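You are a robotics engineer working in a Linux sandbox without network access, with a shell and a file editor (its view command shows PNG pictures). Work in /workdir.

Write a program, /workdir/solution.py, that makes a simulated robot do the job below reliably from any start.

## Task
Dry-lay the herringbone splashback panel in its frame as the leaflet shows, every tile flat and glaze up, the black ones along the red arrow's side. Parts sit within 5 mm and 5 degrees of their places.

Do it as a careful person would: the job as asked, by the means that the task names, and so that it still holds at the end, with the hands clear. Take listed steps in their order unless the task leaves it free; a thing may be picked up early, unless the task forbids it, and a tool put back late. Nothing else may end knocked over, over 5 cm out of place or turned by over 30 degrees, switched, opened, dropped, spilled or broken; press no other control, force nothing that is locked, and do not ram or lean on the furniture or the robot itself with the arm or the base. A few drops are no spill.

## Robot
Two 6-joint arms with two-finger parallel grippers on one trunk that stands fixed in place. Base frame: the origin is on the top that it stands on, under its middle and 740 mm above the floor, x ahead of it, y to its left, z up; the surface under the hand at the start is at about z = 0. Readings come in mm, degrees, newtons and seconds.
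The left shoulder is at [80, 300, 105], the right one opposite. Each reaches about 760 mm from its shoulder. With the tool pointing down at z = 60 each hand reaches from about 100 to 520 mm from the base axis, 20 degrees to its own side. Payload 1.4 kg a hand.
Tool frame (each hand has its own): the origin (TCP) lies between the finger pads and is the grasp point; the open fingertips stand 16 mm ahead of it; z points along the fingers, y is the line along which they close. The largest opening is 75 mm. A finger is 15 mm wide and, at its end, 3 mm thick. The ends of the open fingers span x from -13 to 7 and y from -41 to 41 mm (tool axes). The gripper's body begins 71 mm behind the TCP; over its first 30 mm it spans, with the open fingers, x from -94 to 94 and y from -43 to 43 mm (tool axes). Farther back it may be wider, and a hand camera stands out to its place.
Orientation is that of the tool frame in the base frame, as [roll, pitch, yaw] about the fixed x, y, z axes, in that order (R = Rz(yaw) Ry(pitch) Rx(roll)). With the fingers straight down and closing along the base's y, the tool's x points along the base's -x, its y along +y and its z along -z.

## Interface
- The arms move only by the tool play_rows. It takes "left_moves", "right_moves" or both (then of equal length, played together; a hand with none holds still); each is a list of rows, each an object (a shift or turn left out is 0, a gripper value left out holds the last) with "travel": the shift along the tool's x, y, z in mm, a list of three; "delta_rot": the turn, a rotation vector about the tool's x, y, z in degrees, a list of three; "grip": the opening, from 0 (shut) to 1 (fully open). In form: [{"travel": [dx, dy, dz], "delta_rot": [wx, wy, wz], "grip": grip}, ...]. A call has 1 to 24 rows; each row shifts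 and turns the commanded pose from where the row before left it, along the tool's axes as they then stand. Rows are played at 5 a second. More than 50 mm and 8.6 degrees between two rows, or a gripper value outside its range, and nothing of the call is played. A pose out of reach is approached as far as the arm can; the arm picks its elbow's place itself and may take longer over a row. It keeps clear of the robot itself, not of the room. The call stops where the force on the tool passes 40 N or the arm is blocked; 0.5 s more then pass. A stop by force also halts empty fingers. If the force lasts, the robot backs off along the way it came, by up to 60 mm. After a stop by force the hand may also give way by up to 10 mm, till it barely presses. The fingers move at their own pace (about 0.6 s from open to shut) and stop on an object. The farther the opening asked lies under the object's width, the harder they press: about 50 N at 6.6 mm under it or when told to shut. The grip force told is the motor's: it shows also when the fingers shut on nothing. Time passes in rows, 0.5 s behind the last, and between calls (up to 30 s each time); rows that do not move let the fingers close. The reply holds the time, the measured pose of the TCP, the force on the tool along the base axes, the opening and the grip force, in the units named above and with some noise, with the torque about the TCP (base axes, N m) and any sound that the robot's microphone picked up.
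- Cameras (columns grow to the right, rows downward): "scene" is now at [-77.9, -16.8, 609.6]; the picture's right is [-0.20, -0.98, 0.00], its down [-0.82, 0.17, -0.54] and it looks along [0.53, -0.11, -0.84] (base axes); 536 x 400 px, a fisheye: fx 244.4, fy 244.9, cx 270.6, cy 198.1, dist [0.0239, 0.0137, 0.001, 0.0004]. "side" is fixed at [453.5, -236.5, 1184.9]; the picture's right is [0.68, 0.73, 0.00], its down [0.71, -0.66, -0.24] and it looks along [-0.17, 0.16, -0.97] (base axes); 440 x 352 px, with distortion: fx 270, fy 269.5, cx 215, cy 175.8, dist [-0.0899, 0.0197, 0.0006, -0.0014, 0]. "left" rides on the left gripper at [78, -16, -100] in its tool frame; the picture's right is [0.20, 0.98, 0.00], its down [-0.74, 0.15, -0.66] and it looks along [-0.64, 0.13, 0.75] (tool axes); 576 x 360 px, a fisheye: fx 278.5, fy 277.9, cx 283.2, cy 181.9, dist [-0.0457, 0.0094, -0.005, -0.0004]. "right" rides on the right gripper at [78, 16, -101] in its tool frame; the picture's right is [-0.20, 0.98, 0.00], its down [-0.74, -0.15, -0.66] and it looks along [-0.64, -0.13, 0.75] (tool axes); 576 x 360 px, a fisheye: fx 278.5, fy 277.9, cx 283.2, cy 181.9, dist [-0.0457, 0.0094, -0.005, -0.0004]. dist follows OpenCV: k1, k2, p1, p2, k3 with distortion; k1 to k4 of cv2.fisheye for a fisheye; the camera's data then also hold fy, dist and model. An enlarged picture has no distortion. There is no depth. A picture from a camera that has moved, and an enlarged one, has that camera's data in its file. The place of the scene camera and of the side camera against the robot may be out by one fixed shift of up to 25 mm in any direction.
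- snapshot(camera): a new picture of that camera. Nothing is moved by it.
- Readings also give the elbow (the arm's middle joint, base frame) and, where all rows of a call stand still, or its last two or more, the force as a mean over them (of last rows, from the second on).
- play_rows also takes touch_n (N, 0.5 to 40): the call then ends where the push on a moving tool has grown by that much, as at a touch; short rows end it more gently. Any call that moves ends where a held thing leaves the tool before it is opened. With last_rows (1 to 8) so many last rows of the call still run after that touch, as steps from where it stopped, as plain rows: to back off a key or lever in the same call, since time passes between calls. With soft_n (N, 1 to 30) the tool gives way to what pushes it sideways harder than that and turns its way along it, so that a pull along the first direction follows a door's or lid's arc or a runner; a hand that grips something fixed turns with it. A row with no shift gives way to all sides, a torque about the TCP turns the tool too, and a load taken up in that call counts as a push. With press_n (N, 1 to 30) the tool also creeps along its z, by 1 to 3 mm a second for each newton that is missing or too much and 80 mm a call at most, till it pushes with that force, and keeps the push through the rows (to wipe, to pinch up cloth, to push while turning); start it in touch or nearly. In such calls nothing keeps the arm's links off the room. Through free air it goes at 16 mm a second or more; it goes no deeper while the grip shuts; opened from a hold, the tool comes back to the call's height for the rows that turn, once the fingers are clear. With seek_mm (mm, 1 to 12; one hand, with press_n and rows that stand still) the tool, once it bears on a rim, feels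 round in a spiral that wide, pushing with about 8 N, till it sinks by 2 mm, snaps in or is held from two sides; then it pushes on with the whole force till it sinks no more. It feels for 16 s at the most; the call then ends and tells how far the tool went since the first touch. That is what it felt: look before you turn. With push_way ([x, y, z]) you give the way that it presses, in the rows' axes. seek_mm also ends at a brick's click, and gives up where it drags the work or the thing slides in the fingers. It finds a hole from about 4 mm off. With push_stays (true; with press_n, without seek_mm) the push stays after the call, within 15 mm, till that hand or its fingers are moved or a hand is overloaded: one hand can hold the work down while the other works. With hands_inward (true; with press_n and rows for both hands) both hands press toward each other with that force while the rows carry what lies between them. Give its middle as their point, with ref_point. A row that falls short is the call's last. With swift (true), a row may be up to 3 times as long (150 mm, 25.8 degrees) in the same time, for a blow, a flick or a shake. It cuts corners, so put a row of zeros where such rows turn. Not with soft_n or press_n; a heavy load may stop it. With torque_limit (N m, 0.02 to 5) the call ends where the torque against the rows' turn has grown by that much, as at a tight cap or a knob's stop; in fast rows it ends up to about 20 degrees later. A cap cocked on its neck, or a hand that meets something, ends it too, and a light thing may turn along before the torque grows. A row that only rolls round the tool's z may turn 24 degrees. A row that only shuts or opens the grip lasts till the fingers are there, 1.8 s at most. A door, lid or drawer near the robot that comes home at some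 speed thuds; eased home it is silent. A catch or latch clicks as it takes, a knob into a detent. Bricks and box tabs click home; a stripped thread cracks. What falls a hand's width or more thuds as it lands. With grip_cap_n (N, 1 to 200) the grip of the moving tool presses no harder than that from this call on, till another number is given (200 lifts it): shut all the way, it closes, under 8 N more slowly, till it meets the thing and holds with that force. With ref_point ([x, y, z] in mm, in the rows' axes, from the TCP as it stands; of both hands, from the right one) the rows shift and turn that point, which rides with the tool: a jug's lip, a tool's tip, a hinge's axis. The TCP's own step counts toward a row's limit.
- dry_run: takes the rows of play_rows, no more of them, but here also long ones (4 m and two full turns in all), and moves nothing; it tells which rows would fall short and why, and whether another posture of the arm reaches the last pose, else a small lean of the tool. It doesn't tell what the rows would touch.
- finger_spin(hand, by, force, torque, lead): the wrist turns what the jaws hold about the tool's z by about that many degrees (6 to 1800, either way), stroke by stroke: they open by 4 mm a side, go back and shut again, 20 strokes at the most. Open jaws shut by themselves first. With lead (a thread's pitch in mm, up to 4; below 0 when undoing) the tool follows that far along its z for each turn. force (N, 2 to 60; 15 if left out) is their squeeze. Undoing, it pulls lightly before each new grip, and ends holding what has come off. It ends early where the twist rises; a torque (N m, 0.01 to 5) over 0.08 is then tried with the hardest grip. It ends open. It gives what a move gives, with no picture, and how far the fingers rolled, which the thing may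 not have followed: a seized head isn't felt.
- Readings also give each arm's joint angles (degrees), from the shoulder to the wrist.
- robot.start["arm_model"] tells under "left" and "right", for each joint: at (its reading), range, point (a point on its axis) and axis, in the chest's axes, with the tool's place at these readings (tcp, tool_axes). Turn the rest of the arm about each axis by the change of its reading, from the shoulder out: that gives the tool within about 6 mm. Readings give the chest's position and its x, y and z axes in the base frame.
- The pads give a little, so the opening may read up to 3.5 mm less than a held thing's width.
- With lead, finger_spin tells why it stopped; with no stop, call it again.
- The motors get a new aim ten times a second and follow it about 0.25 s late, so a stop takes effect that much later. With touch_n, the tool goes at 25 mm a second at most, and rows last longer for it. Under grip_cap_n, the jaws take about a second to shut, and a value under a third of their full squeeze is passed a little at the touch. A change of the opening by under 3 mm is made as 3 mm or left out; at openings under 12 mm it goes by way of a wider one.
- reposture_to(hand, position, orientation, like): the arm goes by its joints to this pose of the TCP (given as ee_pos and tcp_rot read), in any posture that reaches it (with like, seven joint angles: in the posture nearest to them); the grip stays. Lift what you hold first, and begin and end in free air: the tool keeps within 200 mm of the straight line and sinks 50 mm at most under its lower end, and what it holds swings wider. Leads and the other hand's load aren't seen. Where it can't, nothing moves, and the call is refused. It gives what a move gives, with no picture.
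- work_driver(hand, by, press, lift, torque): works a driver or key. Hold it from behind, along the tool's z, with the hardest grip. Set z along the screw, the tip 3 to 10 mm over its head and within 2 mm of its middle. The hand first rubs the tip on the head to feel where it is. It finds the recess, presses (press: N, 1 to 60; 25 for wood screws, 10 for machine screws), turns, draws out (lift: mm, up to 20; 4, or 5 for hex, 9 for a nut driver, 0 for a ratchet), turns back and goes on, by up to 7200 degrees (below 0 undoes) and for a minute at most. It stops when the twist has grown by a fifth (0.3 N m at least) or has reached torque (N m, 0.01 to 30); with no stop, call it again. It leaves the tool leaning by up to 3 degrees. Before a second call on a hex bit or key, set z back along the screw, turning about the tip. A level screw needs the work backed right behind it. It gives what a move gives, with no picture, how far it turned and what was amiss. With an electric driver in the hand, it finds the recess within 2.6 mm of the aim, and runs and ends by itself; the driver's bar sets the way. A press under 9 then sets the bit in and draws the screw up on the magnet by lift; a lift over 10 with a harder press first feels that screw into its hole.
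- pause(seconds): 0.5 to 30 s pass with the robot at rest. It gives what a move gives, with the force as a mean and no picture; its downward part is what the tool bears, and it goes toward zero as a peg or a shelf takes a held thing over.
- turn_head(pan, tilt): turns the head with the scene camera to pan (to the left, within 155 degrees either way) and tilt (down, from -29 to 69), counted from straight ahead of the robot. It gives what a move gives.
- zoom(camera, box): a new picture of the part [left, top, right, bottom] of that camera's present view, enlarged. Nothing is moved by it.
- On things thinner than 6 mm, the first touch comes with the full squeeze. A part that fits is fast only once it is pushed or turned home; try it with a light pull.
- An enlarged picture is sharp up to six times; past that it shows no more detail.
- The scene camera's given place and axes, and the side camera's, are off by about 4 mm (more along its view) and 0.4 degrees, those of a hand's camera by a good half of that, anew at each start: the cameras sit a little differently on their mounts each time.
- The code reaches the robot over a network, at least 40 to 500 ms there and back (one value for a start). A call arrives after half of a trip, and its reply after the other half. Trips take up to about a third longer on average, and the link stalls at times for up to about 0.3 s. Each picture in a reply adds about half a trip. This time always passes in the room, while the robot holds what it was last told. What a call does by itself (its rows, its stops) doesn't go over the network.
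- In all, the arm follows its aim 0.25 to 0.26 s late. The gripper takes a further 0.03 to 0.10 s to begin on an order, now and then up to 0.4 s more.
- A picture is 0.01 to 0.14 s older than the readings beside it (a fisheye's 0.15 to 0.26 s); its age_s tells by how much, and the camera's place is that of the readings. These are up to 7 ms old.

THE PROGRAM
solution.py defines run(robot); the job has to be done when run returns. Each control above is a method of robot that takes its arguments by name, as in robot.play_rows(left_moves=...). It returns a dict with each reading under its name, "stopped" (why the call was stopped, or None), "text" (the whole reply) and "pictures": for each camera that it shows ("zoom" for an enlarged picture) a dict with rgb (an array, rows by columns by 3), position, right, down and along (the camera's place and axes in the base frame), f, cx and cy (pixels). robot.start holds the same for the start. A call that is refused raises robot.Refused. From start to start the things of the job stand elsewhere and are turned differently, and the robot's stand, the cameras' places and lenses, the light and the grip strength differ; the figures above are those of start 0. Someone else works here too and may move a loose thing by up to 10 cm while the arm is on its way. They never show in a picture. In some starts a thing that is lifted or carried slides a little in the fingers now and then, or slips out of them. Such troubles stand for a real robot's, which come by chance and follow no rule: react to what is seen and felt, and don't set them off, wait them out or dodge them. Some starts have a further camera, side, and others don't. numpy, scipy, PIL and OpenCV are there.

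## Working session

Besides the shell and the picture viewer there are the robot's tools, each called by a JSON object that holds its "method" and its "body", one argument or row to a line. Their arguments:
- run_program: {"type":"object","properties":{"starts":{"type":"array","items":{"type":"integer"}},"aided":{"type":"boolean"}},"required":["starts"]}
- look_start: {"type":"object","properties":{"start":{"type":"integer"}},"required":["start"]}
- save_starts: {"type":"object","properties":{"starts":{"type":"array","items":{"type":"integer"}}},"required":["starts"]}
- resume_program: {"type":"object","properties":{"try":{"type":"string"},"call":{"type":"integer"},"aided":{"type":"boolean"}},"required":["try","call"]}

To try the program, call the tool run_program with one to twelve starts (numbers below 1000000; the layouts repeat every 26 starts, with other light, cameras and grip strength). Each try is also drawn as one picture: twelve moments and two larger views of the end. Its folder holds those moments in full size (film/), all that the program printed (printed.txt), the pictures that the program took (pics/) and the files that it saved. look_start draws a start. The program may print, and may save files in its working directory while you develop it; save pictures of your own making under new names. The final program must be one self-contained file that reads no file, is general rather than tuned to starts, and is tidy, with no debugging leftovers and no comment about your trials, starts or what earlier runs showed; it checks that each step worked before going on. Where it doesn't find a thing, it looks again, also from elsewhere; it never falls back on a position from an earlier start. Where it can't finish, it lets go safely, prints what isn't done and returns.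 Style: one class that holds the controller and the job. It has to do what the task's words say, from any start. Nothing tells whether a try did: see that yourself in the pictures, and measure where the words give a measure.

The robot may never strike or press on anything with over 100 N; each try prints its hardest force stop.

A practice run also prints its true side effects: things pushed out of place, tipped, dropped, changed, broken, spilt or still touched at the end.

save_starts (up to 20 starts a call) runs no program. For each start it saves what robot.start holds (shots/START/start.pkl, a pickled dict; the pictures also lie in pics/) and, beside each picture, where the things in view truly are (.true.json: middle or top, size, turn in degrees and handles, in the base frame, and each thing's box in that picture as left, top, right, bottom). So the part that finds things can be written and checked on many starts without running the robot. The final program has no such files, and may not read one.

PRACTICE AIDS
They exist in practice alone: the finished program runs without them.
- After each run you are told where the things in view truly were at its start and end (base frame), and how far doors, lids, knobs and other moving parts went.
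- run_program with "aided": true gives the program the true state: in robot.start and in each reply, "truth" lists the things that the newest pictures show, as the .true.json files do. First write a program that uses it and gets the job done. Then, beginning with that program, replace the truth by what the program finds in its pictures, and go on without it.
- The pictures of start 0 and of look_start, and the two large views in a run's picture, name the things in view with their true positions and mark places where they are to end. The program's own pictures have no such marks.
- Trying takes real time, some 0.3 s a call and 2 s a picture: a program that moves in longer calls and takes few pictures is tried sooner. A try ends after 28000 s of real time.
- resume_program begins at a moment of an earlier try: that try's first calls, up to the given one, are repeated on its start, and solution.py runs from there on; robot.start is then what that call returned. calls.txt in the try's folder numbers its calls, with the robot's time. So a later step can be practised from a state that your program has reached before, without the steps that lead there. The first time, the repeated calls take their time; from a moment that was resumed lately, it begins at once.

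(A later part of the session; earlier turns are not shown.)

```bash
cd /workdir && ls && wc -l src/*.py && cat src/a_head.py
```

```text
ba.py
build.sh
core.py
dbg.py
dev.py
dev_survey.py
ed.py
kin.py
m1.py
m2.py
meas.py
montage.py
off.py
pics
reach.py
runs
shots
simplan.py
solution.py
src
start0
t1.py
t2.pkl
t2.py
t3.py
t4.py
t5.py
t6.py
t7.py
t8.py
t9.py
tile.py
util.py
vis.py
x1.py
x2.py
  189 src/a_head.py
  244 src/b_motion.py
  319 src/c_vision.py
  232 src/d_map.py
  150 src/e_plan.py
  320 src/f_job.py
 1454 total
"""Dry-lays the herringbone splashback panel in its frame, tile by tile in the leaflet's order.

The scene camera maps the bench. Every pick and every placing is then guided by the hand's own camera,
which fits the outlines of the tiles and of the frame and so also learns the arm's error.
Lengths are in mm. Poses are 4 x 4 matrices; a "change" is a shift and a rotation vector in the outer axes.
A step that fails raises RuntimeError, after which the bench is looked over again.
"""
import itertools
import math
from types import SimpleNamespace as Record

import cv2
import numpy as np
from scipy.linalg import block_diag
from scipy.spatial.transform import Rotation

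# Tiles: length, width and height. A tile's origin is the middle of its underside, its x runs along its length.
TILE = {'white': (103, 51, 12), 'green': (103, 51, 12), 'blue': (51, 51, 12), 'black': (103, 21, 16)}
# Their glaze: half length, half width, radius of its upper edge.
GLAZE = {'white': (50.6, 24.65, 0.6), 'green': (50.6, 24.65, 0.6), 'blue': (24.65, 24.65, 0.6), 'black': (50.3, 9.3, 4.5)}

# The frame: its origin is on the bench under its middle, its x points to the red arrow.
OPENING = np.array([115.0, 156.0])
BATTEN, BOARD, BATTEN_TOP = 20.0, 9.4, 15.6
MODULE, PENCIL_ROW = 52.0, 22.0

# The leaflet's steps: kind, first column (from the left), first row (from the black row, which is -1), columns, rows.
LEAFLET = [
    [('black', 0, -1, 2, 1), ('black', 2, -1, 2, 1), ('black', 4, -1, 2, 1)],
    [('blue', 0, 0, 1, 1), ('white', 0, 1, 1, 2), ('white', 1, 0, 1, 2), ('blue', 2, 0, 1, 1)],
    [('green', 3, 0, 2, 1), ('green', 2, 1, 2, 1), ('green', 1, 2, 2, 1), ('green', 0, 3, 2, 1)],
    [('white', 3, 2, 1, 2), ('white', 4, 1, 1, 2), ('white', 5, 0, 1, 2)],
    [('blue', 2, 3, 1, 1), ('blue', 5, 2, 1, 1), ('green', 4, 3, 2, 1)],
]

# The arm: swing, shoulder, elbow, wrist pitch, wrist tilt, roll.
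SHOULDER_OUT, UPPER_ARM, FOREARM, WRIST_LINK = 20.0, 264.0, math.hypot(245, 60), 74.0
FOREARM_BEND = math.atan2(60, 245)
WRIST_IN_TOOL = np.array([-44.0, 0.0, -166.3])
JOINT_LOW = np.radians([-140, -80, 27, -83, -80, -112])
JOINT_HIGH = np.radians([140, 112, 170, 85, 80, 112])

# The hand, in tool axes; a finger's y counts from its pad.
FULL_OPENING = 75.0
TIP_AHEAD, TIP_HALF_LENGTH, TIP_THICKNESS = 16.0, 7.0, 3.6
TIP_CORNER = np.array([7.2, 1.8, 16.0])
FINGER_HULLS = [np.array([[x, y, z] for x, y, z in part], float) for part in (
    [(8, -.5, 16), (8, 3.5, 16), (-9, -.5, 16), (-9, 3.5, 16), (9, -.5, 0), (9, 7, 0), (-17, -.5, 0), (-17, 7, 0)],
    [(9, -.5, 0), (9, 7, 0), (-17, -.5, 0), (10, -.5, -52), (8, 28, -48), (-60, -.5, -52), (8, 28, -70), (-60, 28, -70)])]
BODY_HULL = np.array(list(itertools.product((3, -94), (-46, 46), (-68, -100))), float)
HAND_BALLS = np.array([[0, 38, 4, 10], [0, -38, 4, 10], [-25, 0, -20, 10], [0, 52, -58, 14], [0, -52, -58, 14],
                       [-52, 52, -58, 14], [-52, -52, -58, 14], [-75, 30, -86, 18], [-75, -30, -86, 18],
                       [78, 0, -100, 18], [-44, 0, -125, 34]], float)
MAST = (np.array([0.0, 0.0, 0.0]), np.array([-100.0, 0.0, 480.0]), 35.0)

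# The corners of the bench's map, which has cells of 2 mm.
MAP_LOW, MAP_HIGH = np.array([-300, -1000]), np.array([860, 1000])

WOOD = np.array([165.0, 126.0, 86.0])
LEANS = (0, 10, -10, 20, -20, 30, 38)
GRIP_DEPTH = {'white': 4.5, 'green': 4.5, 'blue': 4.5, 'black': 8.0}
HOVER = 42.0
UP = np.array([0.0, 0.0, 1.0])
CUBE = np.array(list(itertools.product((-1, 1), repeat=3)), float)


def make_pose(rotation, position=(0, 0, 0)):
    pose = np.eye(4)
    pose[:3, :3], pose[:3, 3] = rotation, position
    return pose


def shift(x, y, z=0.0):
    return make_pose(np.eye(3), (x, y, z))


def turn(axis, degrees):
    return make_pose(cv2.Rodrigues(np.eye(3)['xyz'.index(axis)] * math.radians(degrees))[0])


def flat(x, y, yaw, z=0.0):
    return shift(x, y, z) @ turn('z', yaw)


def inverse(pose):
    return make_pose(pose[:3, :3].T, -pose[:3, :3].T @ pose[:3, 3])


def transform(pose, points):
    return np.asarray(points, float) @ pose[:3, :3].T + pose[:3, 3]


def moved(pose, change):
    change = np.asarray(change, float)
    return make_pose(cv2.Rodrigues(change[3:])[0] @ pose[:3, :3], pose[:3, 3] + change[:3])


def change_between(start, end):
    return np.r_[end[:3, 3] - start[:3, 3], Rotation.from_matrix(end[:3, :3] @ start[:3, :3].T).as_rotvec()]


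def size_of(change):
    """How far a change moves the ends of a tile."""
    return math.hypot(np.linalg.norm(change[:3]), 45 * np.linalg.norm(change[3:]))


def yaw_of(pose):
    """The direction that is square to the pose's y, in degrees: a tile's length, or the way a hand faces."""
    return math.degrees(math.atan2(-pose[0, 1], pose[1, 1]))


def tilt_of(pose):
    return math.degrees(math.acos(min(1.0, pose[2, 2])))


def wrapped(degrees, period=360):
    return (degrees + period / 2) % period - period / 2


def spread(across, up, tilt, yaw):
    """Standard deviations of a change, from mm and degrees."""
    return np.array([across, across, up, *np.radians([tilt, tilt, yaw])])


def rectangle(pose, length, width, z=0.0):
    return transform(pose, np.array([[1, 1, 0], [-1, 1, 0], [-1, -1, 0], [1, -1, 0]]) * [length / 2, width / 2, 0] + z * UP)


def gap(one, other):
    """Room between two convex outlines seen from above; below zero where they overlap."""
    sides = np.vstack([np.roll(outline[:, :2], 1, 0) - outline[:, :2] for outline in (one, other)])
    normals = sides[:, ::-1] * [1, -1] / (np.linalg.norm(sides, axis=1, keepdims=True) + 1e-9)
    a, b = one[:, :2] @ normals.T, other[:, :2] @ normals.T
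    return max((a.min(0) - b.max(0)).max(), (b.min(0) - a.max(0)).max())


def distance_to_segment(points, start, end):
    along = np.clip((points - start) @ (end - start) / np.sum((end - start) ** 2), 0, 1)
    return np.linalg.norm(points - start - along[:, None] * (end - start), axis=1)


def ramp(values, low, high):
    return np.clip((values - low) / (high - low), 0, 1)


# How well the pose of a thing is known before a look, along its own axes.
FIXED = spread(0.01, 0.01, 0.002, 0.002)
LOOSE = spread(4, 0.1, 0.1, 2)
LAID = spread(1.2, 0.1, 0.1, 0.8)
HELD = np.array([1.5, 0.7, 0.5, *np.radians([0.5, 0.6, 0.8])])
ASKEW = spread(4, 6, 8, 4)


class Tiler:
    """The controller of both arms and the job that it does."""

    def __init__(self, robot):
        self.robot = robot
        self.arms = [self.make_arm('left', 1), self.make_arm('right', -1)]
        self.take_readings(robot.start)
        for arm in self.arms:
            arm.command = arm.reading
            arm.mount = inverse(arm.reading) @ self.camera_pose(robot.start['pictures'][arm.name])
            arm.lens = arm.mount
        self.scene_pose = self.camera_pose(robot.start['pictures']['scene'])
        self.scene_correction = np.eye(4)
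        self.frame = None
        self.bench = None
        self.tiles = []
        self.slots = [self.make_slot(*entry) for step in LEAFLET for entry in step]

    def make_arm(self, name, side):
        start = self.robot.start
        base = np.array(start['chest position'], float)
        base[:2] += start['arm_model'][name]['point'][0][:2]
        # The error's parts: six joint offsets, four sags, the base's shift, and what is left at the present pose.
        doubt = np.r_[np.radians([1, 1, 1, 2.5, 2.5, 2.5, 0.7, 0.7, 0.7, 0.7]), 14, 14, 1.5, spread(2, 1.5, 0.9, 0.9)]
        return Record(name=name, side=side, base=base, reading=None, command=None, width=None, held=None, hold=None, grasp=None,
                      error=np.zeros(19), doubt=np.diag(doubt ** 2), calibrated=False)

    @staticmethod
    def make_slot(kind, column, row, columns, rows):
        """A tile's place in the frame. The aim leaves a little room at the battens that are met last."""
        x = OPENING[0] - (PENCIL_ROW / 2 if row < 0 else PENCIL_ROW + MODULE * (row + rows / 2))
        y = OPENING[1] - MODULE * (column + columns / 2)
        yaw = 90 if columns > rows else 0
        spare = {(3, 2): 1.2, (4, 1): 0.6}.get((column, row), 0.0)
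        return Record(kind=kind, place=flat(x, y, yaw, BOARD), tile=None, done=False, widened=0, name=f'{kind} tile (column {column + 1}, row {row + 2})',
                      aim=flat(x + 0.006 * (OPENING[0] - x) + 0.1, 0.994 * y - spare, yaw, BOARD))
```

View /workdir/pics/z.png

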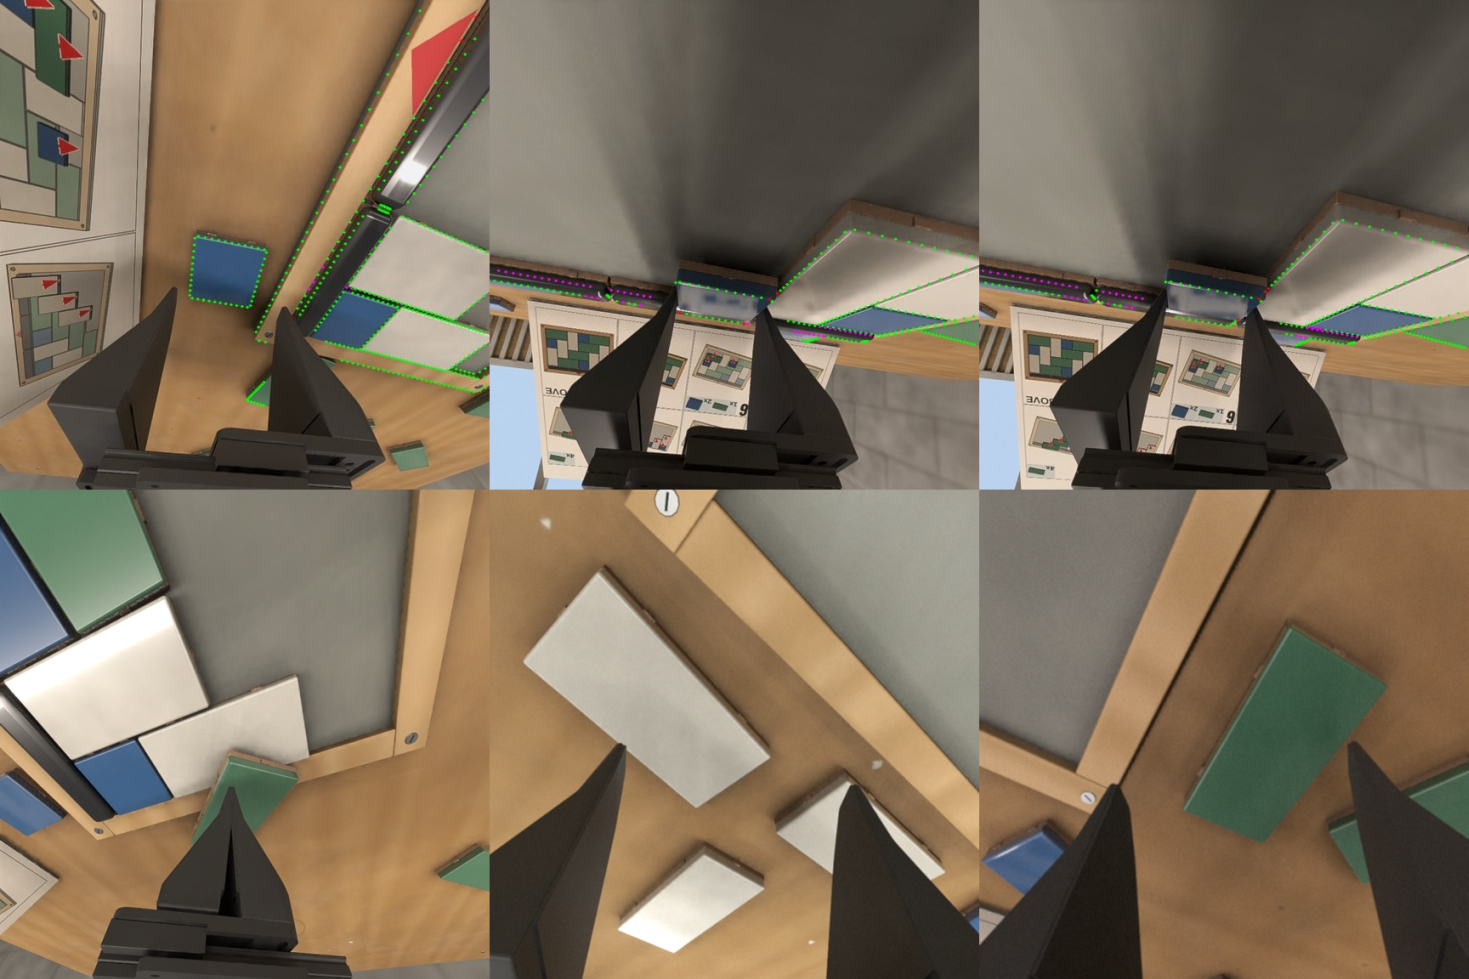

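```bash
cd /workdir && cat src/b_motion.py
```

```text
    # ---------------------------------------------------------------- kinematics

    @staticmethod
    def posture(arm, tool):
        """Joint angles and joint places for a tool pose, as near as the arm can stretch."""
        wrist = tool[:3, 3] + tool[:3, :3] @ WRIST_IN_TOOL
        swing = math.atan2(wrist[1] - arm.base[1], wrist[0] - arm.base[0])
        out, across = np.array([math.cos(swing), math.sin(swing), 0]), np.array([-math.sin(swing), math.cos(swing), 0])
        pitch = math.atan2(out @ tool[:3, 2], tool[2, 2]) % (2 * math.pi)
        sideways = across @ tool[:3, :3]
        shoulder = arm.base + SHOULDER_OUT * out
        hinge = wrist - WRIST_LINK * (math.sin(pitch) * out + math.cos(pitch) * UP)
        ahead, above = (hinge - shoulder) @ out, hinge[2] - shoulder[2]
        bend = math.acos(max(-1, min(1, (ahead ** 2 + above ** 2 - UPPER_ARM ** 2 - FOREARM ** 2) / (2 * UPPER_ARM * FOREARM))))
        lift = math.atan2(ahead, above) - math.atan2(FOREARM * math.sin(bend), UPPER_ARM + FOREARM * math.cos(bend))
        elbow = shoulder + UPPER_ARM * (math.sin(lift) * out + math.cos(lift) * UP)
        angles = np.array([swing, lift, bend + FOREARM_BEND, pitch - lift - bend - FOREARM_BEND,
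                           -math.asin(max(-1, min(1, sideways[2]))), math.atan2(sideways[0], sideways[1])])
        return Record(angles=angles, pitch=pitch, out=out, across=across, chain=np.array([shoulder, elbow, hinge, wrist]))

    def error_map(self, arm, tool):
        """The matrix that turns the parts of the arm's error into a change of the tool's pose."""
        posture = self.posture(arm, tool)
        shoulder, elbow, hinge, wrist = posture.chain
        tilt_axis = math.cos(posture.pitch) * posture.out - math.sin(posture.pitch) * UP
        axes = np.array([UP, posture.across, posture.across, posture.across, tilt_axis, tool[:3, 2]])
        levers = tool[:3, 3] - np.array([arm.base, shoulder, elbow, hinge, wrist, wrist])
        joints = np.vstack([np.cross(axes, levers).T, axes.T])
        loads = [(wrist - shoulder) @ posture.out / 400, (wrist - elbow) @ posture.out / 250,
                 math.sin(posture.pitch), math.sin(posture.angles[4])]
        return np.hstack([joints, joints[:, 1:5] * loads, np.eye(6)[:, :3], np.eye(6)])

    def true_pose(self, arm):
        return moved(arm.reading, self.error_map(arm, arm.reading) @ arm.error)

    def reading_for(self, arm, tool):
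        reading = tool
        for _ in range(3):
            reading = moved(tool, -self.error_map(arm, reading) @ arm.error)
        return reading

    def learn_error(self, arm, change, covariance):
        """Kalman update from a picture which moved the tool's estimate by this change."""
        to_pose = self.error_map(arm, arm.reading)
        before = to_pose @ arm.doubt @ to_pose.T
        gain = arm.doubt @ to_pose.T @ np.linalg.inv(before)
        arm.error = arm.error + gain @ change
        arm.doubt = arm.doubt - gain @ (before - covariance) @ gain.T
        arm.doubt[13:, 13:] += np.diag(spread(0.5, 0.4, 0.25, 0.25) ** 2)

    def take_readings(self, reply):
        for arm in self.arms:
            reading = make_pose(Rotation.from_euler('xyz', reply[arm.name + '_tcp_rot'], degrees=True).as_matrix(),
                                reply[arm.name + '_ee_pos'])
            if arm.reading is not None:
                way = change_between(arm.reading, reading)
                kept = np.r_[np.ones(13), np.full(6, math.exp(-np.linalg.norm(way[:3]) / 250 - np.linalg.norm(way[3:]) / 1.2))]
                arm.error = arm.error * kept
                arm.doubt = arm.doubt * np.outer(kept, kept)
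                arm.doubt[13:, 13:] += np.diag(spread(2, 1.5, 0.9, 0.9) ** 2) * (1 - kept[-1] ** 2)
            arm.reading, arm.width = reading, reply[arm.name + '_width']

    def within_reach(self, arm, tool, margin=0.0):
        """Whether the arm can take this pose without touching the robot, the bench or the leaflet."""
        own = tool.copy()
        own[:3, 3] -= arm.error[10:13]
        posture = self.posture(arm, own)
        angles = posture.angles - arm.error[:6] * [1, 1, 0, 1, 1, 1]
        if (angles < JOINT_LOW + math.radians(margin)).any() or (angles > JOINT_HIGH - math.radians(margin)).any():
            return False
        shoulder, elbow, hinge, wrist = posture.chain
        hand, radii = transform(own, HAND_BALLS[:, :3]), HAND_BALLS[:, 3]
        if (hand[2:, 2] - radii[2:]).min() < 17:
            return False
        if arm.held is not None:
            hand = np.vstack([hand, rectangle(own @ arm.hold, *TILE[arm.held.kind][:2])])
            radii = np.r_[radii, [5] * 4]
        for start, end, radius in ((arm.base * [1, 1, 0], arm.base, 50), (shoulder, elbow, 30)):
            if (distance_to_segment(hand, start, end) < radii + radius).any():
                return False
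        balls = np.vstack([hand, wrist, hinge, (hinge + elbow) / 2, elbow])
        radii = np.r_[radii, 38, 40, 35, 40]
        other = self.other(arm)
        for start, end, radius in (MAST, (other.base * [1, 1, 0], other.base, 65)):
            if (distance_to_segment(balls, start, end) < radii + radius).any():
                return False
        if self.bench is None:
            return True
        under_leaning_leaflet = balls + arm.error[10:13] - 0.2 * balls[:, 2:] * self.frame.pose[:3, 0]
        return bool((self.bench.to_leaflet[self.cells(under_leaning_leaflet)] > radii + 7).all()
                    and (self.bench.top[self.cells(tool[:3, 3])] or np.linalg.norm(own[:2, 3] - arm.base[:2]) < 270))

    @staticmethod
    def cells(points):
        cells = (np.clip(points[..., :2], MAP_LOW, MAP_HIGH - 2) - MAP_LOW).astype(int) // 2
        return cells[..., 0], cells[..., 1]

    def other(self, arm):
        return self.arms[arm is self.arms[0]]

    @staticmethod
    def about_base(arm, swing, radius, z, facing=0.0, lean=0.0):
        """A tool pose in the arm's own terms; a positive lean points the fingers the way the hand faces."""
        return flat(*arm.base[:2], swing) @ flat(radius, 0, facing, z) @ turn('y', 180 - lean)

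    def route(self, arm, start, goal):
        """Poses that lead round the arm's base from start to goal, drawing in on the way where needed."""
        def terms(tool):
            x, y = tool[:2, 3] - arm.base[:2]
            swing = math.degrees(math.atan2(y, x))
            rest = change_between(turn('y', 180), turn('z', -yaw_of(tool)) @ tool)[3:]
            return np.r_[swing, math.hypot(x, y), tool[2, 3], wrapped(yaw_of(tool) - swing), np.degrees(rest)]

        def leg(a, b):
            way = np.abs(b - a)
            length = math.hypot(math.radians(way[0]) * max(a[1], b[1]), way[1], way[2])
            count = math.ceil(max(length / 32, (abs(b[0] - a[0] + b[3] - a[3]) + way[4:].sum()) / 7, way[3] / 10, way[0] / 7, 1))
            return [flat(*arm.base[:2], c[0]) @ flat(c[1], 0, c[3], c[2]) @ moved(turn('y', 180), np.r_[0, 0, 0, np.radians(c[4:])])
                    for c in np.linspace(a, b, count + 1)[1:]]

        first, last = terms(start), terms(goal)
        choices = [[first, last]]
        for radius in (max(first[1], last[1]), min(first[1], last[1]), 400, 330, 260, 200):
            for upright in (False, True) if arm.held is None else (False,):
                stops = [np.r_[end[0], radius, end[2:4], end[4:] * (not upright)] for end in (first, last)]
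                choices.append([first, *stops, last])
        best, fewest = None, math.inf
        for stops in choices:
            poses = [pose for a, b in zip(stops, stops[1:]) if np.abs(a - b).max() > 0.01 for pose in leg(a, b)] or [goal]
            faults = sum(not self.within_reach(arm, pose, -2) for pose in poses)
            if faults < fewest:
                best, fewest = poses, faults
            if faults == 0:
                break
        if fewest > 2:
            raise RuntimeError(f'no free way for the {arm.name} arm')
        return best

    # ---------------------------------------------------------------- moving

    def play(self, arm, commands, opening=None):
        """Sends the arm through these commanded poses; tells whether it got through them all."""
        for first in range(0, len(commands), 24):
            rows = []
            for command in commands[first:first + 24]:
                row = change_between(np.eye(4), inverse(arm.command) @ command)
                rows.append({'travel': row[:3].tolist(), 'delta_rot': np.degrees(row[3:]).tolist()})
                if opening is not None:
                    rows[-1]['grip'] = min(1.0, opening / FULL_OPENING)
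                arm.command = command
            try:
                reply = self.robot.play_rows(**{arm.name + '_moves': rows})
            except self.robot.Refused as refusal:
                arm.command = arm.reading
                raise RuntimeError(f'a move was refused: {refusal}')
            self.take_readings(reply)
            through = not reply['stopped'] and not any('out of reach' in key for key in reply)
            if not through:
                arm.command = arm.reading
            if arm.held is not None and opening is None and arm.width < TILE[arm.held.kind][1] - 6:
                self.let_go(arm).lost = True
                raise RuntimeError('the tile slipped out of the fingers')
            if not through:
                return False
        return True

    def move_by(self, arm, change, step=15.0, opening=None):
        """A straight move of the command, in rows of about this length."""
        change = np.asarray(change, float)
        count = math.ceil(max(np.linalg.norm(change[:3]) / step, np.linalg.norm(change[3:]) / 0.08, 1))
        return self.play(arm, [moved(arm.command, change * (i + 1) / count) for i in range(count)], opening)

    def move_to(self, arm, goal, step=15.0, opening=None):
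        """A straight move through free air."""
        done = self.move_by(arm, change_between(arm.command, self.reading_for(arm, goal)), step, opening)
        if size_of(change_between(arm.command, arm.reading)) > 7:
            arm.command = arm.reading
        return done

    def travel(self, arm, goal, opening=None):
        """A longer move through free air, with the other arm out of the way."""
        for _ in range(3):
            poses = self.route(arm, self.true_pose(arm), goal)
            commands = [self.reading_for(arm, pose) for pose in poses]
            lead = change_between(arm.command, commands[0])
            if np.linalg.norm(lead[:3]) > 45 or np.linalg.norm(lead[3:]) > 0.14:
                commands.insert(0, moved(arm.command, lead / 2))
            self.play(arm, commands + commands[-1:], opening)
            miss = size_of(change_between(self.true_pose(arm), goal))
            if miss > 7:
                arm.command = arm.reading
            if miss < 14:
                return
        raise RuntimeError(f'the {arm.name} arm did not get where it was sent')

    def settle(self, arm, goal, sideways, up, lead=8.0, tries=6):
        """Creeps up on a pose by the readings, to these tolerances. The command leads by so much at most, which limits the push."""
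        for attempt in range(tries + 1):
            miss = change_between(self.true_pose(arm), goal)
            near = size_of(miss * [1, 1, 0, 1, 1, 1]) < sideways and abs(miss[2]) < up
            if near or attempt == tries:
                return near
            ahead = change_between(arm.reading, moved(arm.command, miss * (0.8 if attempt else 1.0)))
            if attempt:
                ahead = np.clip(ahead, -spread(lead, lead, 3, 3), spread(lead, lead, 3, 3))
            if not self.move_by(arm, change_between(arm.command, moved(arm.reading, ahead)), 4) and attempt:
                return False

    def relax(self, arm):
        """Takes the push off the hand, so that it does not jump when it lets go."""
        lead = change_between(arm.reading, arm.command)[:3]
        excess = lead - np.clip(lead, [-2.5, -2.5, -5], [2.5, 2.5, 2])
        if np.abs(excess).max() > 1:
            self.move_by(arm, np.r_[-excess, 0, 0, 0])

    def set_opening(self, arm, opening):
        self.play(arm, [arm.command], opening)

    @staticmethod
    def raised(arm, tool, height):
        """The pose so far above; once clear of the tiles it also draws in, as the arm reaches less far higher up."""
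        out = tool[:2, 3] - arm.base[:2]
        radius = np.linalg.norm(out)
        return shift(*(-out / radius * 0.4 * max(0.0, height - 22) * ramp(radius, 380, 460)), height) @ tool

    def rise(self, arm):
        """Up to the height at which the hand and its load pass over everything."""
        tool = self.true_pose(arm)
        missing = HOVER + TIP_AHEAD + 8 - tool[2, 3]
        if missing > 6:
            self.move_by(arm, [0, 0, min(missing, 20), 0, 0, 0], 7)
            self.move_to(arm, self.raised(arm, tool, missing))

    def park(self, arm, swing=68.0):
        goal = self.about_base(arm, arm.side * swing, 200, 110)
        if size_of(change_between(self.true_pose(arm), goal)) > 30:
            self.rise(arm)
            self.travel(arm, goal)

    @staticmethod
    def let_go(arm):
        tile, arm.held = arm.held, None
        return tile
```

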